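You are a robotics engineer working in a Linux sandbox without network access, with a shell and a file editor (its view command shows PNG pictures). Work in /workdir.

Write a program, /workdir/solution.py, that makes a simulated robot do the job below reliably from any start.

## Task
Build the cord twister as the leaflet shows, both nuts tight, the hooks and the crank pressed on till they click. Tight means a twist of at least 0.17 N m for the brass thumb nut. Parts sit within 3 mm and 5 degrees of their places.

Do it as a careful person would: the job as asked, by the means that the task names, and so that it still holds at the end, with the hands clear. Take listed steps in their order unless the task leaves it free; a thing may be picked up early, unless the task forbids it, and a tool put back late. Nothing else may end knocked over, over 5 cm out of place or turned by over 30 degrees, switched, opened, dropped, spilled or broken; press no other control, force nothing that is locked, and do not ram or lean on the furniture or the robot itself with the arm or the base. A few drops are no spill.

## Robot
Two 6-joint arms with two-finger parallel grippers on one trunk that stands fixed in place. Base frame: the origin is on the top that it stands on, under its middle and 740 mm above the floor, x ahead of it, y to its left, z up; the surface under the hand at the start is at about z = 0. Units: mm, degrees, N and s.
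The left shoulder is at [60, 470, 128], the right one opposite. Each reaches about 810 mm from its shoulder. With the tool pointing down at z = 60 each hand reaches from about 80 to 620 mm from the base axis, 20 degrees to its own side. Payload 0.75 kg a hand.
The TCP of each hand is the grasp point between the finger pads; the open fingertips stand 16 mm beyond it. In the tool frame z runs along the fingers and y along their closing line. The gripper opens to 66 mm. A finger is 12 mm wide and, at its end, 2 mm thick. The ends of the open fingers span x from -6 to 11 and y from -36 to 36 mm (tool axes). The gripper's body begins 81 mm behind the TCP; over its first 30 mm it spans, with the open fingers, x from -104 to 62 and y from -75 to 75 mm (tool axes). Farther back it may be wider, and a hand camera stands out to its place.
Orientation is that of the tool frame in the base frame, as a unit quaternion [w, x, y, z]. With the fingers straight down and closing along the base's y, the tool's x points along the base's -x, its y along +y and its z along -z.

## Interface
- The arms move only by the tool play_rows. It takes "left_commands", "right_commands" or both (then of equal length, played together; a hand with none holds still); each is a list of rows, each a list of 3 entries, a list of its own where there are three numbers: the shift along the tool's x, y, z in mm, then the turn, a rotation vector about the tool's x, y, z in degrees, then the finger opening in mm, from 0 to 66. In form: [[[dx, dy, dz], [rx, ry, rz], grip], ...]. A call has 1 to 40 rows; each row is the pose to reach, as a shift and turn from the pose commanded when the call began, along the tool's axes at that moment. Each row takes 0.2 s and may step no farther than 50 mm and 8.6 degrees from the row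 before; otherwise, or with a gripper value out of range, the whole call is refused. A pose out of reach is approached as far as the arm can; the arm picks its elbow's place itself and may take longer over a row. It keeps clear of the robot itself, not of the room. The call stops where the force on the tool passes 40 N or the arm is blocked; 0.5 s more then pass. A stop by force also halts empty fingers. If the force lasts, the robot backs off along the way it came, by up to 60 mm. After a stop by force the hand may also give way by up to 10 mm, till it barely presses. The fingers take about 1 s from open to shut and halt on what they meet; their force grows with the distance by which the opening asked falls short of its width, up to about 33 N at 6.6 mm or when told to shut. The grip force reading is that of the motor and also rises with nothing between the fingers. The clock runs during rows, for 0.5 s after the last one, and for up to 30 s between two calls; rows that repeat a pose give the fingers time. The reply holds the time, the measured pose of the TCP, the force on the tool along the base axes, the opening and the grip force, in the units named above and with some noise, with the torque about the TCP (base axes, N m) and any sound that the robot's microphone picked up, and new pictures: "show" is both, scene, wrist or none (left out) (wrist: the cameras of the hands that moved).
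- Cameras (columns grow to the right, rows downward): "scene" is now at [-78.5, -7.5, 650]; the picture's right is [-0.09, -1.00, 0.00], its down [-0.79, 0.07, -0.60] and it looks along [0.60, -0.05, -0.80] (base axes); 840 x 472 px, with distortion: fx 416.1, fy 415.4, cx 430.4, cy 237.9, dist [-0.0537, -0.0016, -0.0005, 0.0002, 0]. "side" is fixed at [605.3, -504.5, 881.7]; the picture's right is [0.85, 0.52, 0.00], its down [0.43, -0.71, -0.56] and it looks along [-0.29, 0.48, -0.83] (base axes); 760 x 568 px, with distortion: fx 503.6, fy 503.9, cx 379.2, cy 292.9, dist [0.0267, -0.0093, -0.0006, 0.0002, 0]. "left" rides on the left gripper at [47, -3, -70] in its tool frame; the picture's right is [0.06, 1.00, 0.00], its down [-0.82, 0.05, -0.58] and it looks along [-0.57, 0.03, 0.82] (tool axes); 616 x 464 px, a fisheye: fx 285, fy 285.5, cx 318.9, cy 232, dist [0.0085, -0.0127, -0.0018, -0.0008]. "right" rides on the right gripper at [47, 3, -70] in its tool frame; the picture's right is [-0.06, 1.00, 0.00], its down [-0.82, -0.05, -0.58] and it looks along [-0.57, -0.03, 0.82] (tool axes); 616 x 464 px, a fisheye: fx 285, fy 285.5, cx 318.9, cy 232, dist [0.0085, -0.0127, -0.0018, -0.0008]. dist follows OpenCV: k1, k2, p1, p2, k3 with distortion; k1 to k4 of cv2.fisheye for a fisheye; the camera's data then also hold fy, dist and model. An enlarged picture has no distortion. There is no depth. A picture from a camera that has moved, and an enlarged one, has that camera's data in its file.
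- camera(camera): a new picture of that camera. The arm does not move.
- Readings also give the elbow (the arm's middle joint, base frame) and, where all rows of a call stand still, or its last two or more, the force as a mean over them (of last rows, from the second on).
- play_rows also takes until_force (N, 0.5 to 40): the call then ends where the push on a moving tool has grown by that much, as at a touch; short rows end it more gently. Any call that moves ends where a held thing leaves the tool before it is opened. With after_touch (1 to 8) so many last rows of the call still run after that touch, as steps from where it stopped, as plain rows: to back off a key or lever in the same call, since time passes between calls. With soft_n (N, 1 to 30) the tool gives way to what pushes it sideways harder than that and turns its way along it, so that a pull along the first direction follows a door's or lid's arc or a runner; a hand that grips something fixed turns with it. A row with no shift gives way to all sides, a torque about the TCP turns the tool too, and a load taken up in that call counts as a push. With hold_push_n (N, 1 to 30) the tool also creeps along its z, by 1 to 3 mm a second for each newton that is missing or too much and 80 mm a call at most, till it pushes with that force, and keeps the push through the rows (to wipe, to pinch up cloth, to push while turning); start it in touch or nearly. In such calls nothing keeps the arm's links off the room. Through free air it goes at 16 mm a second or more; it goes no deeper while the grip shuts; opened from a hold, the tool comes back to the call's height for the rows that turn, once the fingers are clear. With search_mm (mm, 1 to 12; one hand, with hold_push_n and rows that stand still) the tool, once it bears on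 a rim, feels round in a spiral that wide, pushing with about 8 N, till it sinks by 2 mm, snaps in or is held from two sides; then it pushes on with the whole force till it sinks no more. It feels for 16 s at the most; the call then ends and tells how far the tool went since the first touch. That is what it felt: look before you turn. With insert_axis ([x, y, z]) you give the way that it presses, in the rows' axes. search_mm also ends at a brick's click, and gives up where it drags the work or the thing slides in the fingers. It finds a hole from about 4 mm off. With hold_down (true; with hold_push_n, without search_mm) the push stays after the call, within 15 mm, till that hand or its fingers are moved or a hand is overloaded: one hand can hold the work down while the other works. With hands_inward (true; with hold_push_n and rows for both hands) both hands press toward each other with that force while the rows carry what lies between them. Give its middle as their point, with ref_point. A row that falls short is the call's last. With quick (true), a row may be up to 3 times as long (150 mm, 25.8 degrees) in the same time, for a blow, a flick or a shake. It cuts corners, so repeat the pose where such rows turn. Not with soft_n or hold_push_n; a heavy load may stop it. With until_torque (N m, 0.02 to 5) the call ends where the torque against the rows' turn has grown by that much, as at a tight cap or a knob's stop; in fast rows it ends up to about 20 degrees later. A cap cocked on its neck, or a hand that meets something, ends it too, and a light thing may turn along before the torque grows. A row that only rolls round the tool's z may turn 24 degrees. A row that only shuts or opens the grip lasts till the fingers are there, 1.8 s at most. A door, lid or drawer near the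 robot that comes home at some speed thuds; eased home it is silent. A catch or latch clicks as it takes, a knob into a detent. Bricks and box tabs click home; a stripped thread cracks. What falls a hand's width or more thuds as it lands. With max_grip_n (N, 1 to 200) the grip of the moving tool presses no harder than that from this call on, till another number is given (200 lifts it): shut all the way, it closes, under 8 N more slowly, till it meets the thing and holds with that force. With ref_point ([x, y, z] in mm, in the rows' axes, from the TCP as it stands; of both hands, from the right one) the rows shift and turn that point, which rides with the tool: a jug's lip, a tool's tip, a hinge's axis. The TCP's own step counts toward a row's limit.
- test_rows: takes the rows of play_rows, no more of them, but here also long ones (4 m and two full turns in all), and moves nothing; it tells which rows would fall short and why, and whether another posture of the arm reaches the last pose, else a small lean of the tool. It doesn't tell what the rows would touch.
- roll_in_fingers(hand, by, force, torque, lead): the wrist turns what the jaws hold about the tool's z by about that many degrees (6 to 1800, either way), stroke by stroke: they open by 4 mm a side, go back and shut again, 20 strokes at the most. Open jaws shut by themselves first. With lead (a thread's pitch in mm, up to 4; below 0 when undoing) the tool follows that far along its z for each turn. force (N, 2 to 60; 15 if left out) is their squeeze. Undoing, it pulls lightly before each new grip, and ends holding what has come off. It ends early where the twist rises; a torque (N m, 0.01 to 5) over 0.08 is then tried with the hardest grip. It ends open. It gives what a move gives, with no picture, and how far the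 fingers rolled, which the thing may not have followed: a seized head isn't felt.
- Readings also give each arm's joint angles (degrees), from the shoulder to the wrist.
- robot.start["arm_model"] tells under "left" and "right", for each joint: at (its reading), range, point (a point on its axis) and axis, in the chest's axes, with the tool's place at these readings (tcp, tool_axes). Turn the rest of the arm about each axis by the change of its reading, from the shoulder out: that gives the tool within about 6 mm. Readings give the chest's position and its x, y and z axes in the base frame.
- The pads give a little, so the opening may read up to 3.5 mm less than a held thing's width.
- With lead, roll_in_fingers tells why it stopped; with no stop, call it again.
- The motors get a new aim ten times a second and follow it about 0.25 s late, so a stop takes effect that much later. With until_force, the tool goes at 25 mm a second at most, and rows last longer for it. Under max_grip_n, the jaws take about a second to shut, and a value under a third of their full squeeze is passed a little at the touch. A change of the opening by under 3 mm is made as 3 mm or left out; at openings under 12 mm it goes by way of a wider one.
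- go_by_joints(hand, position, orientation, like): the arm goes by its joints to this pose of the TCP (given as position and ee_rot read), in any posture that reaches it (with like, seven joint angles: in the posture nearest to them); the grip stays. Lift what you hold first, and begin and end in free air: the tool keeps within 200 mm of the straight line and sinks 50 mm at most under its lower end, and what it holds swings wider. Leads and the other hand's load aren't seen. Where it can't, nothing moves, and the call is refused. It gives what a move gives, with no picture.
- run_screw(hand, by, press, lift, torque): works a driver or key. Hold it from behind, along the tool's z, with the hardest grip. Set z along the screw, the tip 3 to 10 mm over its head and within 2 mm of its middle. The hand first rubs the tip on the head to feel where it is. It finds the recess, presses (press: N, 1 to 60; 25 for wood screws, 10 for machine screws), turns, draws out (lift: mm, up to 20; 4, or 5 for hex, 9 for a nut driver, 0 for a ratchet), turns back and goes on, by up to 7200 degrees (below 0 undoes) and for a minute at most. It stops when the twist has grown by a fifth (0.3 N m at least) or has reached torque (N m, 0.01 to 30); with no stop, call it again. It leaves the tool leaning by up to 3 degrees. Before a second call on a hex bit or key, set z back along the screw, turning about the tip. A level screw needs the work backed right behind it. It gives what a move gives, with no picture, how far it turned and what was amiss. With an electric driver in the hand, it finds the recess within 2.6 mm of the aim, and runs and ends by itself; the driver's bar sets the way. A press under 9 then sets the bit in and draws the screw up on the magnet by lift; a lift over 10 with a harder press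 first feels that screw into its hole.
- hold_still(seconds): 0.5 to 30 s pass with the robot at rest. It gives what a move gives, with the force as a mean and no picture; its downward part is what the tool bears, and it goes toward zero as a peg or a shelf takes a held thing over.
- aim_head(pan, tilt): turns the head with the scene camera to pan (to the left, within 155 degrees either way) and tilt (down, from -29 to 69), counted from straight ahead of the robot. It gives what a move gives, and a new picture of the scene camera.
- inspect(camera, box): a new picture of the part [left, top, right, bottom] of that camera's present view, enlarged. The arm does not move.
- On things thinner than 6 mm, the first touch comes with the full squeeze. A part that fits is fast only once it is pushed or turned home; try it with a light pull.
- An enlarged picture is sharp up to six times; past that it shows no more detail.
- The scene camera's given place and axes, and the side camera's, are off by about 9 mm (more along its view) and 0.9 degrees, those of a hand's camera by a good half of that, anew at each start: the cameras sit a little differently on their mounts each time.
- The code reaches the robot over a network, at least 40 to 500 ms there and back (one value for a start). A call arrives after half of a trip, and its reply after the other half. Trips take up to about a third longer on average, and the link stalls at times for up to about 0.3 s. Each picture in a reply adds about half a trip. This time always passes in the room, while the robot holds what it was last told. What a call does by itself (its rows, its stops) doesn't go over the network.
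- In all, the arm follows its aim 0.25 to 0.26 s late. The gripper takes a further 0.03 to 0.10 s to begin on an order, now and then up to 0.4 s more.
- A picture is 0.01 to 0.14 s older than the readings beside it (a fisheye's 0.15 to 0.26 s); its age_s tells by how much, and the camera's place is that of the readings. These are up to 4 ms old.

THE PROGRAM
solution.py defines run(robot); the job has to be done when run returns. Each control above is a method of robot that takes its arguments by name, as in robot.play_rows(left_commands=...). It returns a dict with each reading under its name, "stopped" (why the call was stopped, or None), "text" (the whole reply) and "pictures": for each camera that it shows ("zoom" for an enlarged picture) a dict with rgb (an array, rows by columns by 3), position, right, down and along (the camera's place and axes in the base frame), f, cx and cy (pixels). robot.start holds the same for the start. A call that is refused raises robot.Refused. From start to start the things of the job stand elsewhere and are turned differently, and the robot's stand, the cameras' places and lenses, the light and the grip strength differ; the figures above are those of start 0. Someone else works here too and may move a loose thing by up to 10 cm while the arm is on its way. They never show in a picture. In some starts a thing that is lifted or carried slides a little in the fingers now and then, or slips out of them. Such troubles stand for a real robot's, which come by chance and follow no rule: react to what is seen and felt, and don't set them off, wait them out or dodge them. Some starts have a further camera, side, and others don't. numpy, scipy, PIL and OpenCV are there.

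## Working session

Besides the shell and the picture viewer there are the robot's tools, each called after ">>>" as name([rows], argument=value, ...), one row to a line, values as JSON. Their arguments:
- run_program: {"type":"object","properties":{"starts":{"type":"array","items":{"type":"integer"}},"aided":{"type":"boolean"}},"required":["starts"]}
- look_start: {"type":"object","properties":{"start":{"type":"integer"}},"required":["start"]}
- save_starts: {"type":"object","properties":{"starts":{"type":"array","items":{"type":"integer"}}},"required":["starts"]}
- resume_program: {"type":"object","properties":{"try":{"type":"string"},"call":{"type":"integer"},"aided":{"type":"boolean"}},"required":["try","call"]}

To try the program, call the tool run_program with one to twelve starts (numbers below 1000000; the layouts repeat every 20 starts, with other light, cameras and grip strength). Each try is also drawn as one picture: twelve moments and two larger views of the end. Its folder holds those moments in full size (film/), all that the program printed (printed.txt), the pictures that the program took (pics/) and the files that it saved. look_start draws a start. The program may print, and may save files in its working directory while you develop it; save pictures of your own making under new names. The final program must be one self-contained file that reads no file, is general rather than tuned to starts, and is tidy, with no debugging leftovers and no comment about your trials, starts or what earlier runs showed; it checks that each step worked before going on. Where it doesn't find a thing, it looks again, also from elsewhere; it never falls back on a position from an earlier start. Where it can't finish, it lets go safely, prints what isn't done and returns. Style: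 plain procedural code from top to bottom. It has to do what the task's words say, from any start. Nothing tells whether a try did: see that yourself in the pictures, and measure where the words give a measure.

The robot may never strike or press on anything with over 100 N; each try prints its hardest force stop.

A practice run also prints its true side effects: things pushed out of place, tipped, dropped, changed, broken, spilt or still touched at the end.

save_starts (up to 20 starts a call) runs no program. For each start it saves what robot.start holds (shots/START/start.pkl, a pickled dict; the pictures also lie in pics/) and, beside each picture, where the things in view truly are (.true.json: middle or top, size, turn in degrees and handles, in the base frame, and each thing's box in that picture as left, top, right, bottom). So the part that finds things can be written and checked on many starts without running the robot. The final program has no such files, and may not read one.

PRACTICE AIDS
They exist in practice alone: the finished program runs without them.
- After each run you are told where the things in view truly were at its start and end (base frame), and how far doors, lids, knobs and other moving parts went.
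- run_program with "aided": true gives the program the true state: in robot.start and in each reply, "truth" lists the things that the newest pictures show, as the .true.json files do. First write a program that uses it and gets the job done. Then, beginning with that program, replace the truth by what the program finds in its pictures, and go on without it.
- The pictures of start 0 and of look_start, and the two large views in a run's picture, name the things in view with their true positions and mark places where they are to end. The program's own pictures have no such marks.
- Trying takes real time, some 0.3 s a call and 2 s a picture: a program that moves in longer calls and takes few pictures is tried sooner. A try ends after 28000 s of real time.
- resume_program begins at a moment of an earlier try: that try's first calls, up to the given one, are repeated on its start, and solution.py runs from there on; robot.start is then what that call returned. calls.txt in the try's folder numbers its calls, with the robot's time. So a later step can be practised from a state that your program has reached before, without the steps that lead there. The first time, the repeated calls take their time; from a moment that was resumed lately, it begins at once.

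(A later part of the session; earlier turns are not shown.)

```bash
cd /workdir && ls && cat dev/t22.py && wc -l src/*
```

```text
__pycache__
build.sh
dbg.py
dev
dev0.py
ev.sh
final_039.py
final_046.py
final_059.py
full.sh
kin.py
lib.py
mont.py
pics
plot.py
py
runs
seg.sh
shots
solution.py
src
src_032
src_034
src_035
src_036
src_038
src_044
src_045
src_046
src_059
start0
tmp
tr.sh
vis0.py

_err=[np.zeros(3)]; _tries=[0]
_aap=aim_at_pin
def aim_at_pin(job,arm,seat):
    _tries[0]+=1
    return _aap(job,arm,shifted(seat,_err[0]))
def main(robot):
    job=new_job(robot); job.litter=job.taken=np.zeros((0,3)); job.top=58
    rng=np.random.default_rng(int(abs(robot.start["left_position"][0]*10)))
    calibrate(job); save_state(job,"s0.pkl")
    for post in POSTS:
        seats=seats_for(NUT,post); n=[0]
        _po=globals()["put_on"]
        def repeated(job,arm,seats):
            while True:
                k=n[0]; n[0]+=1
                radial=heading(apply(job.bed,(*post,0))-arm.points[1]); way=rng.uniform(0,360); size=[0,1,1,1.6,0][min(k,4)]
                _err[0]=rot(EZ*(radial+way-heading(job.bed[:,0])))@EX*size; _tries[0]=0
                ok=_po(job,arm,seats); arm.robot.camera(camera=arm.side)
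                say("#### TRIAL",k,"err",(rot(EZ*way)@EX*size)[:2],"tries",_tries[0],ok,tnut(carried(arm)[:3,3]))
                if k>=4 or not ok: return ok
                back_off(arm) or back_off(arm)
        globals()["put_on"]=repeated
        T=bring(job,NUT,post,None)
        globals()["put_on"]=_po
        if T is None: print("FAIL"); break
        job.built.append((NUT,flat_pose(*post,THREAD_START,0)))
    print(len(job.built))
   12 src/00_head.py
   78 src/10_geom.py
  150 src/15_shapes.py
  173 src/20_arm.py
   93 src/25_moves.py
  109 src/27_room.py
   41 src/30_cam.py
  187 src/35_track.py
   97 src/37_maps.py
  137 src/40_calib.py
  148 src/45_find.py
  286 src/50_handle.py
  133 src/60_fasten.py
   62 src/70_build.py
   28 src/90_main.py
 1734 total
```

```bash
cd /workdir && diff -r src_059 src; cat src/60_fasten.py
```

```text
diff -r src_059/15_shapes.py src/15_shapes.py
136c136
<     NUT.name: [((0, 0, 10), 2, [], 22.7), ((0, 0, 7), 1, [EZ, -EZ], 12.7)],
---
>     NUT.name: [((0, 0, 10), 2, [], 22.7), ((0, 0, 7), 1, [EZ, -EZ], 12.7), ((0, 0, 4.5), 4, [], 22.7)],
diff -r src_059/20_arm.py src/20_arm.py
141c141
< def line(arm, q0, q1, step=40.0):
---
> def line(arm, q0, q1, step):
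diff -r src_059/27_room.py src/27_room.py
51c51,52
<     """Joint aims up, across between two depths and down to a hand pose, after the room that they leave."""
---
>     """Joint aims up, across between two depths and down to a hand pose, after the room that they leave.
>     A part is carried at a gentle pace."""
58c59
<     legs = [line(arm, a, b) if np.abs(a - b).max() > 0.01 else [] for a, b in zip(stops, stops[1:])]
---
>     legs = [line(arm, a, b, 16 if load else 40) if norm(a - b) > 0.01 else [] for a, b in zip(stops, stops[1:])]
diff -r src_059/50_handle.py src/50_handle.py
141a142,152
> # A push slides a part that has missed its pin away from the shoulder, so the tries after a miss begin nearer to it.
> NUDGES = [(0, 0, 0), (-1.4, 0, 0), (-1.2, 1, 0), (-1.2, -1, 0), (-2.6, 0, 0), (-1.2, 2, 0), (-1.2, -2, 0)]
> 
> 
> def back_off(arm):
>     """Lift the hand. A push leaves the aim deeper than reckoned: by any lag beyond the friction's."""
>     risen = lift(arm, HOVER)
>     arm.aim = np.clip(arm.aim, arm.q - FRICTION_LAG, arm.q + FRICTION_LAG)
>     return risen
> 
> 
143d153
<     """Open the fingers and lift them. A push leaves the aim deeper than reckoned: by any lag beyond the friction's."""
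146,147c156
<     lift(arm, HOVER)
<     arm.aim = np.clip(arm.aim, arm.q - FRICTION_LAG, arm.q + FRICTION_LAG)
---
>     back_off(arm)
226c235
< def on_pin(job, kind, T, pin, within=3.5):
---
> def on_pin(job, kind, T, pin, within=3.5, above=4.2):
229c238
<     highest = kind.entry - 3.5 if kind.seat > POST_TOP else kind.seat + 4.2
---
>     highest = kind.entry - 3.5 if kind.seat > POST_TOP else kind.seat + above
236,238c245,248
<     The crank, held away from its bore, may tip in the fingers instead of sinking, so it gets another look."""
<     kind = arm.load.kind
<     for _ in range(5):
---
>     The crank, held away from its bore, may tip in the fingers instead of sinking, so it gets another look.
>     A nut would tip while feeling round for its stud, so it is only set on anew."""
>     kind, missed = arm.load.kind, 0
>     for _ in NUDGES:
247c257,258
<         H = aim_at_pin(job, arm, seat)
---
>         nudge = rot(EZ * heading(target[:3, 3] - arm.points[1])) @ NUDGES[missed]
>         H = aim_at_pin(job, arm, inv(job.bed) @ shifted(target, nudge))
251c262
<         for search in ({}, {"search_mm": 4}):
---
>         for search in [{}] if kind is NUT else [{}, {"search_mm": 4}]:
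257c268
<             if on_pin(job, kind, carried(arm), seat[:2, 3], 11):
---
>             if on_pin(job, kind, carried(arm), seat[:2, 3], 4.5 if kind is NUT else 11):
259c270
<         if not lift(arm, HOVER):
---
>         if not (back_off(arm) or back_off(arm)):
260a272
>         missed += 1
diff -r src_059/70_build.py src/70_build.py
15c15,16
<     """Get a part onto its pin, whatever happens to it on the way. Gives its pose there, or None."""
---
>     """Get a part onto its pin, whatever happens to it on the way. Gives its pose there, or None.
>     The plate's glare can make it look larger, and so higher, than it is."""
21c22
<         if T is None or on_pin(job, kind, T, pin):
---
>         if T is None or on_pin(job, kind, T, pin, above=8 if kind is PLATE else 4.2):


# ---------------------------------------------------------------- screwing down and pressing home

THREAD_PITCH = 1.0
SCREWING_HEIGHT = 45.0
ON_AXIS = np.array([-3.0, 0, -5])
TIGHT = 0.27  # N m as read: the 0.17 that is asked for, the wrist's own friction and a margin


def from_the_top(job, point, yaws, opening):
    """The arm and the hand pose, as upright as the reach allows, that best bring the fingertips to a point."""
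    columns, options = obstacles(job), []
    for arm in job.arms:
        sideways = unit(np.cross(point - arm.points[1], EZ))
        for yaw in yaws:
            for lean in (0, 4, 8, 12, 16, 22):
                H = pose(point, rot(sideways * lean) @ downward(yaw))
                cost = pose_cost(job, arm, H, opening, columns) + lean / 2 - joints_for(arm, H)[2] / 100
                options.append((cost, arm, H))
    cost, arm, H = min(options, key=lambda option: option[0])
    return (arm, H) if np.isfinite(cost) else (None, None)


def stroke_span(job, arm, q):
    """The widest span of the last joint in which the fingers stay level and the hand stays clear."""
    columns, spans = obstacles(job), [[]]
    for angle in range(-155, 156, 10):
        turned = np.r_[q[:5], angle]
        if abs(hand_pose(arm, turned)[2, 1]) < 0.15 and clearance(job, arm, turned, NUT.opening, columns) > 0:
            spans[-1].append(angle)
        else:
            spans.append([])
    span = max(spans, key=len) or [q[5]]
    return span[0], span[-1]


def centre_on(arm, point):
    """Bring the last joint's axis over a nut's middle, the fingertips low on its knurl but clear of the plate.
    False if the hand has to come anew."""
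    def miss(q):
        H = hand_pose(arm, q)
        return np.r_[(apply(H, ON_AXIS) - point)[:2], H[2, 3] - SCREWING_HEIGHT]

    def off_height():
        return not SCREWING_HEIGHT - 3.5 < hand_pose(arm)[2, 3] < max(SCREWING_HEIGHT + 2.5, point[2])

    for _ in range(4):
        if norm(miss(arm.q)[:2]) < 4 and (off_height() or norm(miss(arm.q)[:2]) > 0.7):
            steps = np.eye(6)[[1, 3, 4] if off_height() else [3, 4]]
            slopes = np.array([miss(arm.q + step) - miss(arm.q) for step in steps]).T[:len(steps)]
            trim = np.linalg.solve(slopes, -miss(arm.q)[:len(steps)]) @ steps
            wobble(arm, arm.aim + 0.75 * trim, WRIST_DITHER - 0.7 * SHOULDER * off_height(), 8)
    return norm(miss(arm.q)[:2]) < 1.5 and not off_height()


def wrench(arm):
    """Turn a gripped nut on in small steps. True once it bears the twist, or the pads slip at nearly that."""
    twists = [0.0]
    for _ in range(14):
        if not roll(arm, 2, 2) or abs(arm.width - NUT.width) > 2:
            break
        rest(arm)
        twists.append(-forward(arm, arm.q)[:3, 2] @ arm.reply[arm.side + "_ft_torque"])
        if twists[-1] > TIGHT or min(twists[-3:]) > 0.85 * TIGHT:
            return True
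    return False


def screw(arm, T, low, high):
    """Turn a nut stroke by stroke till two grips in a row find it tight. Gives its pose, and whether they did."""
    tight = False
    for _ in range(40):
        roll(arm, low - arm.aim[5], 22)
        view = closer(look(arm), NUT, apply(T, NUT.middle))
        fit = best_fit(view, NUT, [T], pose(NUT.middle), (2.5, 2.5, 1.5, 1, 1, 6))
        if fit.support < 0.5:
            break
        T = flat_pose(*fit.pose[:3, 3], heading(fit.pose[:, 0]))
        if not centre_on(arm, apply(fit.pose, NUT.grip)):
            break
        close_fingers(arm)
        if abs(arm.width - NUT.width) > 2:
            break
        start, before = arm.q[5], tight
        tight = (before or not roll(arm, high - 15 - arm.aim[5], 7.5, until_torque=0.15)) and wrench(arm)
        T = T @ flat_pose(0, 0, THREAD_PITCH * (start - arm.q[5]) / 360, start - arm.q[5])
        set_opening(arm, NUT.opening, 2)
        if tight and before:
            return T, True
    return T, False


def tighten(job, T, post):
    """Screw a nut down till it is tight on the plate."""
    for _ in range(20):
        arm, H = from_the_top(job, np.r_[T[:2, 3], SCREWING_HEIGHT], range(0, 360, 15), NUT.opening)
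        if arm is None:
            return False
        q = joints_for(arm, H)
        low, high = stroke_span(job, arm, q)
        G = pose(H[:3, 3] - ON_AXIS[2] * EZ, hand_pose(arm, np.r_[q[:5], low])[:3, :3]) @ pose(-ON_AXIS)
        seen, tight = reach_round(job, arm, NUT, T, G, NUT.opening), False
        if seen is not None:
            T, tight = screw(arm, seen, low, high)
            let_go(arm)
        T = recheck(job, arm, NUT, T)
        if T is None or not on_pin(job, NUT, T, post):
            return False
        if tight and T[2, 3] < PLATE_TOP + 2.5:
            return True
    return False


def press_home(job, kind, T, pin):
    """Push on the top face of a hook or of the crank's hub, a fingertip on each side of its middle, till it clicks."""
    for _ in range(4):
        if any(arm.clicked for arm in job.arms):
            return True
        arm, H = from_the_top(job, apply(T, 24 * EZ), heading(T[:, 0]) + np.array([90, 270]), 18)
        if arm is None:
            return False
        if reach_round(job, arm, kind, T, H, 18) is not None:
            set_opening(arm, 5, 5)
            for force in (10, 16, 22, 27, 30):
                if not arm.clicked:
                    press(arm, force)
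            lift(arm, 3)
            let_go(arm)
        T = recheck(job, arm, kind, T)
        if T is None or not on_pin(job, kind, T, pin):
            return False
    return any(arm.clicked for arm in job.arms)
```

>>> run_program(starts=[121,129,125,128,132], aided=true)

```text
start 121: the program ran to its end; ended at 2814 s after 1422 calls; force stops 1, the hardest at 40 N; side effects: none; picture: runs/063_start121/film.png
truly, at the start (base frame, mm): cord twister bed middle [376.0, 97.0, 26.0], turned -90.0 degrees; plain white gear middle [338.0, 393.0, 12.0], turned -58.0 degrees; plain white gear middle [413.0, 354.0, 12.0], turned -169.0 degrees; orange hook gear middle [476.0, 486.0, 23.0], turned 94.0 degrees; orange hook gear middle [412.0, 473.0, 23.0], turned 140.0 degrees; orange hook gear middle [345.0, 474.0, 23.0], turned 41.0 degrees; large black gear middle [303.0, 313.0, 23.0], turned 165.0 degrees; cover plate middle [365.0, -285.0, 17.0], turned 0.0 degrees; brass thumb nut middle [377.0, -207.0, 13.0], turned -23.0 degrees; brass thumb nut middle [331.0, -128.0, 13.0], turned -99.0 degrees; red hook middle [432.0, -89.0, 8.0], turned -51.0 degrees; red hook middle [371.0, -141.0, 14.0], turned 88.0 degrees; red hook middle [366.0, -83.0, 8.0], turned 92.0 degrees; black crank middle [287.0, -85.0, 11.0], turned -29.0 degrees; parts board middle [365.0, 375.0, 7.0], turned -90.0 degrees; parts board middle [365.0, -215.0, 10.0], turned -90.0 degrees
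truly, at the end (base frame, mm): cord twister bed middle [280.0, -13.0, 26.0], turned -19.0 degrees; plain white gear middle [338.0, 393.0, 12.0], turned -58.0 degrees; plain white gear middle [413.0, 354.0, 12.0], turned -169.0 degrees; orange hook gear middle [476.0, 486.0, 23.0], turned 94.0 degrees; orange hook gear middle [412.0, 473.0, 23.0], turned 140.0 degrees; orange hook gear middle [345.0, 474.0, 23.0], turned 41.0 degrees; large black gear middle [303.0, 313.0, 23.0], turned 165.0 degrees; cover plate middle [370.0, -299.0, 17.0], turned -3.0 degrees; brass thumb nut middle [180.0, 21.0, 50.0], turned -63.0 degrees; brass thumb nut middle [315.0, -209.0, 13.0], turned -70.0 degrees; red hook middle [438.0, -95.0, 8.0], turned -43.0 degrees; red hook middle [386.0, -156.0, 14.0], turned 92.0 degrees; red hook middle [413.0, -99.0, 8.0], turned 97.0 degrees; black crank middle [292.0, -104.0, 11.0], turned -3.0 degrees; parts board middle [374.0, -229.0, 10.0], turned -93.0 degrees; parts board middle [365.0, 375.0, 7.0], turned -90.0 degrees
FAIL
0

start 129: the program ran to its end; ended at 845 s after 428 calls; force stops 0; side effects: none; picture: runs/063_start129/film.png
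truly, at the start (base frame, mm): cord twister bed middle [258.0, -31.0, 26.0], turned 30.0 degrees; plain white gear middle [252.0, 286.0, 12.0], turned 5.0 degrees; plain white gear middle [332.0, 189.0, 12.0], turned 39.0 degrees; orange hook gear middle [258.0, 218.0, 23.0], turned 86.0 degrees; orange hook gear middle [346.0, 273.0, 23.0], turned -164.0 degrees; orange hook gear middle [421.0, 252.0, 23.0], turned 98.0 degrees; large black gear middle [278.0, 355.0, 23.0], turned 23.0 degrees; cover plate middle [315.0, -385.0, 17.0], turned 0.0 degrees; brass thumb nut middle [436.0, -295.0, 13.0], turned -63.0 degrees; brass thumb nut middle [391.0, -277.0, 13.0], turned 29.0 degrees; red hook middle [276.0, -226.0, 14.0], turned -19.0 degrees; red hook middle [268.0, -450.0, 8.0], turned -87.0 degrees; red hook middle [365.0, -181.0, 8.0], turned 171.0 degrees; black crank middle [40.0, -223.0, 8.0], turned -100.0 degrees; parts board middle [307.0, 271.0, 7.0], turned -95.0 degrees; leaflet middle [570.0, -20.0, 133.0], turned -90.0 degrees
truly, at the end (base frame, mm): cord twister bed middle [261.0, -48.0, 26.0], turned 29.0 degrees; plain white gear middle [252.0, 286.0, 12.0], turned 5.0 degrees; plain white gear middle [332.0, 189.0, 12.0], turned 39.0 degrees; orange hook gear middle [258.0, 218.0, 23.0], turned 86.0 degrees; orange hook gear middle [346.0, 273.0, 23.0], turned -164.0 degrees; orange hook gear middle [421.0, 252.0, 23.0], turned 98.0 degrees; large black gear middle [278.0, 355.0, 23.0], turned 23.0 degrees; cover plate middle [315.0, -385.0, 17.0], turned 0.0 degrees; brass thumb nut middle [360.0, 8.0, 50.0], turned 44.0 degrees; brass thumb nut middle [168.0, -100.0, 50.0], turned -34.0 degrees; red hook middle [276.0, -226.0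, 14.0], turned -19.0 degrees; red hook middle [268.0, -450.0, 8.0], turned -87.0 degrees; red hook middle [365.0, -180.0, 8.0], turned 171.0 degrees; black crank middle [40.0, -223.0, 8.0], turned -100.0 degrees; leaflet middle [570.0, -20.0, 133.0], turned -90.0 degrees; yellow t-shirt middle [312.0, 591.0, 32.0], its own corners (two of the hem, then the upper outer ends) [[391.0, 595.0, 1.0], [319.0, 587.0, 1.0], [263.0, 689.0, 1.0], [367.0, 514.0, 1.0]], the middle of its top edge [228.0, 614.0, 5.0], 20% lying open
2

start 125: the program ran to its end; ended at 1035 s after 516 calls; force stops 0; side effects: none; picture: runs/063_start125/film.png
truly, at the start (base frame, mm): cord twister bed middle [328.0, -32.0, 26.0], turned 42.0 degrees; plain white gear middle [428.0, 287.0, 12.0], turned -32.0 degrees; plain white gear middle [354.0, 148.0, 10.0], turned -59.0 degrees; orange hook gear middle [467.0, 405.0, 21.0], turned -124.0 degrees; orange hook gear middle [420.0, 192.0, 23.0], turned 116.0 degrees; orange hook gear middle [311.0, 272.0, 23.0], turned -89.0 degrees; large black gear middle [380.0, 387.0, 23.0], turned -75.0 degrees; cover plate middle [344.0, -399.0, 17.0], turned -5.0 degrees; brass thumb nut middle [519.0, -311.0, 7.0], turned -156.0 degrees; brass thumb nut middle [342.0, -291.0, 13.0], turned 170.0 degrees; red hook middle [386.0, -301.0, 14.0], turned 114.0 degrees; red hook middle [310.0, -218.0, 14.0], turned 6.0 degrees; red hook middle [435.0, -317.0, 14.0], turned 101.0 degrees; black crank middle [242.0, -305.0, 14.0], turned -3.0 degrees; parts board middle [365.0, 275.0, 7.0], turned -90.0 degrees; parts board middle [351.0, -330.0, 10.0], turned -95.0 degrees
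truly, at the end (base frame, mm): cord twister bed middle [325.0, -46.0, 26.0], turned 44.0 degrees; plain white gear middle [428.0, 287.0, 12.0], turned -32.0 degrees; plain white gear middle [354.0, 148.0, 10.0], turned -59.0 degrees; orange hook gear middle [467.0, 405.0, 21.0], turned -124.0 degrees; orange hook gear middle [420.0, 192.0, 23.0], turned 116.0 degrees; orange hook gear middle [311.0, 272.0, 23.0], turned -89.0 degrees; large black gear middle [380.0, 387.0, 23.0], turned -75.0 degrees; cover plate middle [344.0, -399.0, 17.0], turned -5.0 degrees; brass thumb nut middle [407.0, 33.0, 50.0], turned -60.0 degrees; brass thumb nut middle [248.0, -119.0, 50.0], turned 136.0 degrees; red hook middle [386.0, -301.0, 14.0], turned 114.0 degrees; red hook middle [311.0, -218.0, 14.0], turned 6.0 degrees; red hook middle [435.0, -317.0, 14.0], turned 101.0 degrees; black crank middle [242.0, -305.0, 14.0], turned -3.0 degrees; leaflet middle [633.0, -24.0, 133.0], turned -90.0 degrees; yellow t-shirt middle [362.0, 591.0, 32.0], its own corners (two of the hem, then the upper outer ends) [[441.0, 596.0, 1.0], [369.0, 587.0, 1.0], [312.0, 689.0, 1.0], [417.0, 514.0, 1.0]], the middle of its top edge [278.0, 614.0, 5.0], 20% lying open
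2

start 128: the program ran to its end; ended at 3916 s after 1916 calls; force stops 1, the hardest at 40 N; side effects: none; picture: runs/063_start128/film.png
truly, at the start (base frame, mm): cord twister bed middle [264.0, -11.0, 26.0], turned -17.0 degrees; plain white gear middle [418.0, 402.0, 10.0], turned 0.0 degrees; plain white gear middle [382.0, 172.0, 12.0], turned 17.0 degrees; orange hook gear middle [400.0, 350.0, 23.0], turned -90.0 degrees; orange hook gear middle [271.0, 284.0, 23.0], turned 19.0 degrees; orange hook gear middle [378.0, 282.0, 23.0], turned -30.0 degrees; large black gear middle [283.0, 349.0, 23.0], turned 18.0 degrees; cover plate middle [315.0, -385.0, 17.0], turned 0.0 degrees; brass thumb nut middle [430.0, -248.0, 13.0], turned -23.0 degrees; brass thumb nut middle [274.0, -201.0, 13.0], turned 30.0 degrees; red hook middle [300.0, -314.0, 14.0], turned -166.0 degrees; red hook middle [332.0, -194.0, 14.0], turned -31.0 degrees; red hook middle [312.0, -276.0, 14.0], turned 74.0 degrees; black crank middle [54.0, -189.0, 8.0], turned -162.0 degrees; parts board middle [315.0, 275.0, 7.0], turned -90.0 degrees; parts board middle [315.0, -315.0, 10.0], turned -90.0 degrees
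truly, at the end (base frame, mm): cord twister bed middle [308.0, -35.0, 26.0], turned -12.0 degrees; plain white gear middle [418.0, 402.0, 10.0], turned 0.0 degrees; plain white gear middle [382.0, 172.0, 12.0], turned 17.0 degrees; orange hook gear middle [400.0, 350.0, 23.0], turned -90.0 degrees; orange hook gear middle [271.0, 284.0, 23.0], turned 19.0 degrees; orange hook gear middle [378.0, 282.0, 23.0], turned -30.0 degrees; large black gear middle [283.0, 349.0, 23.0], turned 18.0 degrees; cover plate middle [318.0, -375.0, 17.0], turned -2.0 degrees; brass thumb nut middle [204.0, -13.0, 50.0], turned -27.0 degrees; brass thumb nut middle [226.0, 112.0, 7.0], turned 63.0 degrees; red hook middle [307.0, -303.0, 14.0], turned -167.0 degrees; red hook middle [340.0, -178.0, 8.0], turned -27.0 degrees; red hook middle [317.0, -267.0, 14.0], turned 74.0 degrees; black crank middle [54.0, -189.0, 8.0], turned -162.0 degrees; parts board middle [315.0, 275.0, 7.0], turned -90.0 degrees; parts board middle [320.0, -305.0, 10.0], turned -91.0 degrees
FAIL
0

start 132: the program ran to its end; ended at 1130 s after 637 calls; force stops 0; side effects: none; picture: runs/063_start132/film.png
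truly, at the start (base frame, mm): cord twister bed middle [360.0, 76.0, 26.0], turned 22.0 degrees; plain white gear middle [438.0, 214.0, 12.0], turned -8.0 degrees; plain white gear middle [470.0, 397.0, 12.0], turned 171.0 degrees; orange hook gear middle [369.0, 439.0, 23.0], turned 81.0 degrees; orange hook gear middle [313.0, 219.0, 23.0], turned -156.0 degrees; orange hook gear middle [312.0, 327.0, 23.0], turned 130.0 degrees; large black gear middle [380.0, 362.0, 23.0], turned -79.0 degrees; cover plate middle [349.0, -350.0, 17.0], turned -6.0 degrees; brass thumb nut middle [490.0, -135.0, 7.0], turned -93.0 degrees; brass thumb nut middle [331.0, -226.0, 13.0], turned -81.0 degrees; red hook middle [435.0, -262.0, 14.0], turned -82.0 degrees; red hook middle [387.0, -173.0, 14.0], turned -178.0 degrees; red hook middle [334.0, -183.0, 14.0], turned 27.0 degrees; black crank middle [252.0, -144.0, 12.0], turned 139.0 degrees; parts board middle [365.0, 325.0, 7.0], turned -90.0 degrees; parts board middle [356.0, -280.0, 10.0], turned -96.0 degrees
truly, at the end (base frame, mm): cord twister bed middle [360.0, 70.0, 26.0], turned 25.0 degrees; plain white gear middle [438.0, 214.0, 12.0], turned -8.0 degrees; plain white gear middle [470.0, 397.0, 12.0], turned 171.0 degrees; orange hook gear middle [369.0, 439.0, 23.0], turned 81.0 degrees; orange hook gear middle [313.0, 219.0, 23.0], turned -156.0 degrees; orange hook gear middle [312.0, 327.0, 23.0], turned 130.0 degrees; large black gear middle [380.0, 362.0, 23.0], turned -79.0 degrees; cover plate middle [350.0, -350.0, 17.0], turned -6.0 degrees; brass thumb nut middle [464.0, 118.0, 50.0], turned -110.0 degrees; brass thumb nut middle [264.0, 26.0, 50.0], turned -153.0 degrees; red hook middle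 [435.0, -262.0, 14.0], turned -82.0 degrees; red hook middle [387.0, -173.0, 14.0], turned -178.0 degrees; red hook middle [334.0, -183.0, 14.0], turned 27.0 degrees; black crank middle [252.0, -144.0, 12.0], turned 139.0 degrees; leaflet middle [624.0, 66.0, 133.0], turned -89.0 degrees; parts board middle [357.0, -280.0, 10.0], turned -96.0 degrees
2
```

```bash
cd /workdir; cat src/50_handle.py | sed -n 100,290p; cat src/70_build.py
```

```text
                for laid in rests]
    place = spot + EZ * (apply(T, kind.grip)[2] - apply(T, np.vstack(hull(kind)))[:, 2].min())
    aside = [(20 if on_bed(job, T[:3, 3]) else 100, pose(spot),
              [anchored(kind.grip, place, rot(EZ * way) @ T[:3, :3]) for way in range(0, 360, 30)])]
    if kind is NUT and T[2, 2] < -0.5:
        leans = [pose(R=rot(EY * 8) @ rot(EZ * way)) for way in range(0, 360, 15)]
        return [(6, laid, [laid @ lean for lean in leans]) for laid in (pose(spot + 13 * EZ, R) for R in LYING)] + aside
    return [(3 + tilt / 3, pose(spot),
             [pose(spot + EZ * tilt / 3, rot(EZ * way) @ rot(EY * tilt) @ rot(EZ * (side - heading(T[2]))))
              for way in range(0, 360, 30) for side in (0, 180)]) for tilt in (0, 15, 30, 40)] + aside


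def held_by(kind, grip, depth, lines, width):
    return SimpleNamespace(**dict(vars(kind), grip=grip, depth=depth, lines=lines, width=width, opening=width + 11))


def plan_way(job, kind, T, targets, tried):
    """The move straight to the targets if that is easy; else perhaps one that lays the part down for an easier one.
    A toppled gear is taken by its wheel, which overhangs its shaft."""
    best = plan_move(job, kind, T, grasps(job, kind, T, tried), targets)
    easy = 24 if kind is PLATE or kind.seat == CLICKED else 12
    if best.cost < easy:
        return best
    holds = [kind] + [held_by(kind, *hold) for hold in SPARE_HOLDS[kind.name]]
    if kind.seat == WASHER_TOP and T[2, 2] < -0.2:
        holds = holds[-1:]
    options = [grasps(job, hold, T, tried, steep=True) for hold in holds]
    arms = sorted(job.arms, key=lambda arm: -arm.sign * T[1, 3])
    for spot in (spot for arm in arms for spot in free_spots(job, arm)):
        for onward, settled, rests in ways_down(job, kind, T, spot):
            onward += plan_move(job, kind, settled, grasps(job, kind, settled), targets, best.cost - onward).cost
            for rank, hold in enumerate(holds if onward < best.cost else ()):
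                plan = plan_move(job, hold, T, options[rank], rests, best.cost - onward)
                plan.cost += onward + 3 * rank
                best = min(best, plan, key=lambda option: option.cost)
        if best.targets is not targets and best.cost < easy + 6:
            break
    return best


# ---------------------------------------------------------------- taking and placing

# A push slides a part that has missed its pin away from the shoulder, so the tries after a miss begin nearer to it.
NUDGES = [(0, 0, 0), (-1.4, 0, 0), (-1.2, 1, 0), (-1.2, -1, 0), (-2.6, 0, 0), (-1.2, 2, 0), (-1.2, -2, 0)]


def back_off(arm):
    """Lift the hand. A push leaves the aim deeper than reckoned: by any lag beyond the friction's."""
    risen = lift(arm, HOVER)
    arm.aim = np.clip(arm.aim, arm.q - FRICTION_LAG, arm.q + FRICTION_LAG)
    return risen


def let_go(arm):
    set_opening(arm, arm.width + 11)
    arm.load = None
    back_off(arm)


def reach_round(job, arm, kind, T, G, opening):
    """Bring the open fingers round a part, after a last look from above it.
    Gives its pose; None if it has gone or something is in the way."""
    set_opening(arm, opening, 1)
    if not travel(job, arm, shifted(G, HOVER * EZ)):
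        return None
    fit = track(closer(look(arm), kind, apply(T, kind.middle)), kind.shape, T,
                spread_about(T, pose(apply(T, kind.grip)), (2.5, 2.5, 1.2, 3, 3, 3)), (7, 5, 3, 2, 1.5, 1))
    if fit.support < 0.45:
        return None
    G = shifted(G, apply(fit.pose, kind.grip) - apply(T, kind.grip))
    line_up(arm, G, apply(T, np.vstack(hull(kind)))[:, 2].max() - G[2, 3] + 12, 0.8)
    return fit.pose if lower(arm, G[2, 3], 1.0) < 10 else None


def pick(job, arm, kind, T, G):
    """Take a part up by the grasp G. The fingers open wider where the shoulder brings them down aslant.
    The pads centre the part and turn it square to their line."""
    slant = abs(G[:3, 1] @ unit(hand_pose(arm, joints_for(arm, G) + SHOULDER)[:3, 3] - G[:3, 3]))
    T = reach_round(job, arm, kind, T, G, max(kind.opening, kind.width + 8 + 24 * slant))
    if T is None:
        return False
    close_fingers(arm)
    held = inv(hand_pose(arm)) @ T
    closing = held[1, :3] * (EZ if abs(held[1, 2]) > 0.7 else 1 - EZ)
    squared = turn_onto(held[:3, :3] @ unit(closing), EY) @ held[:3, :3]
    arm.load = SimpleNamespace(kind=kind, held=anchored(kind.grip, apply(held, kind.grip) * [1, 0, 1], squared))
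    if not (holding(arm) and lift(arm, HOVER) and holding(arm)):
        let_go(arm)
    return holding(arm)


def sight_load(arm, view):
    """Measure how the part sits in the fingers; it can slide between the pads and turn about their line.
    A hook and the crank are seen end on, which tells nothing of their place along their axis."""
    kind, held, hand = arm.load.kind, arm.load.held, hand_pose(arm, view.q)
    view = closer(view, kind, apply(hand @ held, kind.middle))
    pivot = pose(kind.grip, rot(EZ * (heading(held[1]) - 90)))
    spread = (3, 0.3, 2.5, 1, 3, 1.5) if kind is PLATE else (2.5, 0.3, 0.03 if kind.seat == CLICKED else 2.5, 1, 7, 6)
    for turns, least in (([0], 0.6), (range(-60, 61, 15), 0.4)):
        guesses = [hand @ held @ pivot @ pose(R=rot(EY * turn)) @ inv(pivot) for turn in turns]
        fit = best_fit(view, kind, guesses, pivot, spread)
        if fit.support > least:
            arm.load.held = inv(hand) @ fit.pose
            break


def carried(arm):
    return hand_pose(arm) @ arm.load.held


def aim_at_pin(job, arm, seat):
    """Line a held part up over its pin, by looks at both. Gives the hand's pose at which they meet, or None."""
    kind, H = arm.load.kind, None
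    for _ in range(4):
        view = look(arm)
        if not holding(arm):
            return None
        sight_load(arm, view)
        bed = follow_bed(job, view, [apply(carried(arm), piece) for piece in hull(kind)])
        if bed is None:
            seek_bed(job, arm)
            return None
        goal = shifted(bed @ seat, (kind.entry - kind.seat) * EZ)
        if kind.seat > POST_TOP:
            goal = goal @ flat_pose(0, 0, 0, heading((inv(goal) @ carried(arm))[:, 0]))
        bores = apply(arm.load.held, [(*p, 0) for p in (POSTS if kind is PLATE else [(0, 0)])])
        before, H = H, goal @ inv(arm.load.held)
        if angle_between(H[:3, 2], hand_pose(arm)[:3, 2]) > 12:
            return None
        if before is not None and lined_up(arm, H, bores, 0.9):
            break
        line_up(arm, H, 12, 0.9 if kind is PLATE else 0.6, bores)
    return H


def on_pin(job, kind, T, pin, within=3.5, above=4.2):
    """Whether a part at T sits on its pin, as far down as it goes without force."""
    local = inv(job.bed) @ T
    highest = kind.entry - 3.5 if kind.seat > POST_TOP else kind.seat + above
    return (norm(local[:2, 3] - pin) < within and local[2, 3] < highest and angle_between(local[:3, 2], EZ) < 12
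            and (kind is not PLATE or abs(heading(local[:, 0])) < 3))


def put_on(job, arm, seats):
    """Slide a held part onto its pin, in whichever of the seats' turns suits the arm; it is let go only there.
    The crank, held away from its bore, may tip in the fingers instead of sinking, so it gets another look.
    A nut would tip while feeling round for its stud, so it is only set on anew."""
    kind, missed = arm.load.kind, 0
    for _ in NUDGES:
        if not holding(arm):
            return False
        cost, target = best_target(job, arm, kind, arm.load.held, [job.bed @ seat for seat in seats])
        if not np.isfinite(cost):
            return False
        seat = inv(job.bed) @ target
        if not travel(job, arm, shifted(target @ inv(arm.load.held), (kind.entry - kind.seat + HOVER) * EZ)):
            continue
        nudge = rot(EZ * heading(target[:3, 3] - arm.points[1])) @ NUDGES[missed]
        H = aim_at_pin(job, arm, inv(job.bed) @ shifted(target, nudge))
        if H is None:
            continue
        lower(arm, H[2, 3] - 3)
        for search in [{}] if kind is NUT else [{}, {"search_mm": 4}]:
            press(arm, 5, **search)
            if not holding(arm):
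                return False
            if kind is CRANK:
                sight_load(arm, look(arm))
            if on_pin(job, kind, carried(arm), seat[:2, 3], 4.5 if kind is NUT else 11):
                return True
        if not (back_off(arm) or back_off(arm)):
            return True
        missed += 1
    return False


def lay_down(job, arm, rests=()):
    """Lower a held part gently onto the table: in one of these poses, or else on any bare spot, the hand upright."""
    kind, held = arm.load.kind, arm.load.held
    T = best_target(job, arm, kind, held, rests)[1]
    if T is None:
        hang = max(0, apply(held, np.vstack(hull(kind)))[:, 2].max())
        T = best_target(job, arm, kind, held, [pose(spot + hang * EZ, downward(way)) @ held
                                               for spot in free_spots(job, arm) for way in range(0, 360, 30)])[1]
    if T is not None and travel(job, arm, shifted(T @ inv(held), HOVER * EZ)):
        lower(arm, (T @ inv(held))[2, 3] + 4)
        press(arm, 4)


# ---------------------------------------------------------------- building

def seats_for(kind, pin):
    """The poses that a part may take on its pin, in the bed's frame; a gear's teeth fall between its neighbours'."""
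    if kind.seat == WASHER_TOP:
        turns = np.arange(0, 360, kind.period) + (15 if kind is WHITE_GEAR else 0)
    else:
        turns = [0] if kind is PLATE else range(0, 360, 15)
    return [flat_pose(*pin, kind.seat, turn) for turn in turns]


def bring(job, kind, pin, hint):
    """Get a part onto its pin, whatever happens to it on the way. Gives its pose there, or None.
    The plate's glare can make it look larger, and so higher, than it is."""
    seats, arm = seats_for(kind, pin), job.arms[kind.seat > WASHER_TOP]
    T, tried = None, []
    for _ in range(14):
        if T is None:
            T = find(job, kind, arm, hint)
        if T is None or on_pin(job, kind, T, pin, above=8 if kind is PLATE else 4.2):
            return T
        targets = [job.bed @ seat for seat in seats]
        plan = plan_way(job, kind, T, targets, tried)
        if not np.isfinite(plan.cost):
            return None
        arm, hint = plan.arm, T[:3, 3]
        tried.append(plan.grasp)
        if not pick(job, arm, plan.kind, T, plan.grasp):
            T = None
            continue
        if plan.targets is not targets:
            lay_down(job, arm, plan.targets)
        elif not put_on(job, arm, seats) and holding(arm):
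            lay_down(job, arm, [T])
        T, placed = carried(arm), holding(arm)
        hint = T[:3, 3]
        let_go(arm)
        T = recheck(job, arm, kind, T) if placed else None


def install(job, kind, pin):
    """One part, from finding it to its last turn or click. From now on the hands travel above its top."""
    job.top, hint = max([job.top] + [kind.seat + column[3] for column in kind.columns]), None
    for _ in range(3):
        for arm in job.arms:
            arm.clicked = False
        T = bring(job, kind, pin, hint)
        if T is None:
            return False
        hint = T[:3, 3]
        if tighten(job, T, pin) if kind is NUT else kind.seat != CLICKED or press_home(job, kind, T, pin):
            turn = heading((inv(job.bed) @ T)[:, 0]) if kind is CRANK else 0
            job.built.append((kind, flat_pose(*pin, PLATE_TOP if kind is NUT else kind.seat, turn)))
            return True
    return False


LEAFLET = [(kind, pin) for kind, pins in ((WHITE_GEAR, WHITE_PINS), (ORANGE_GEAR, HOOK_PINS), (BLACK_GEAR, [CRANK_PIN]),
                                          (PLATE, [(0, 0)]), (NUT, POSTS), (HOOK, HOOK_PINS), (CRANK, [CRANK_PIN]))
           for pin in pins]
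```

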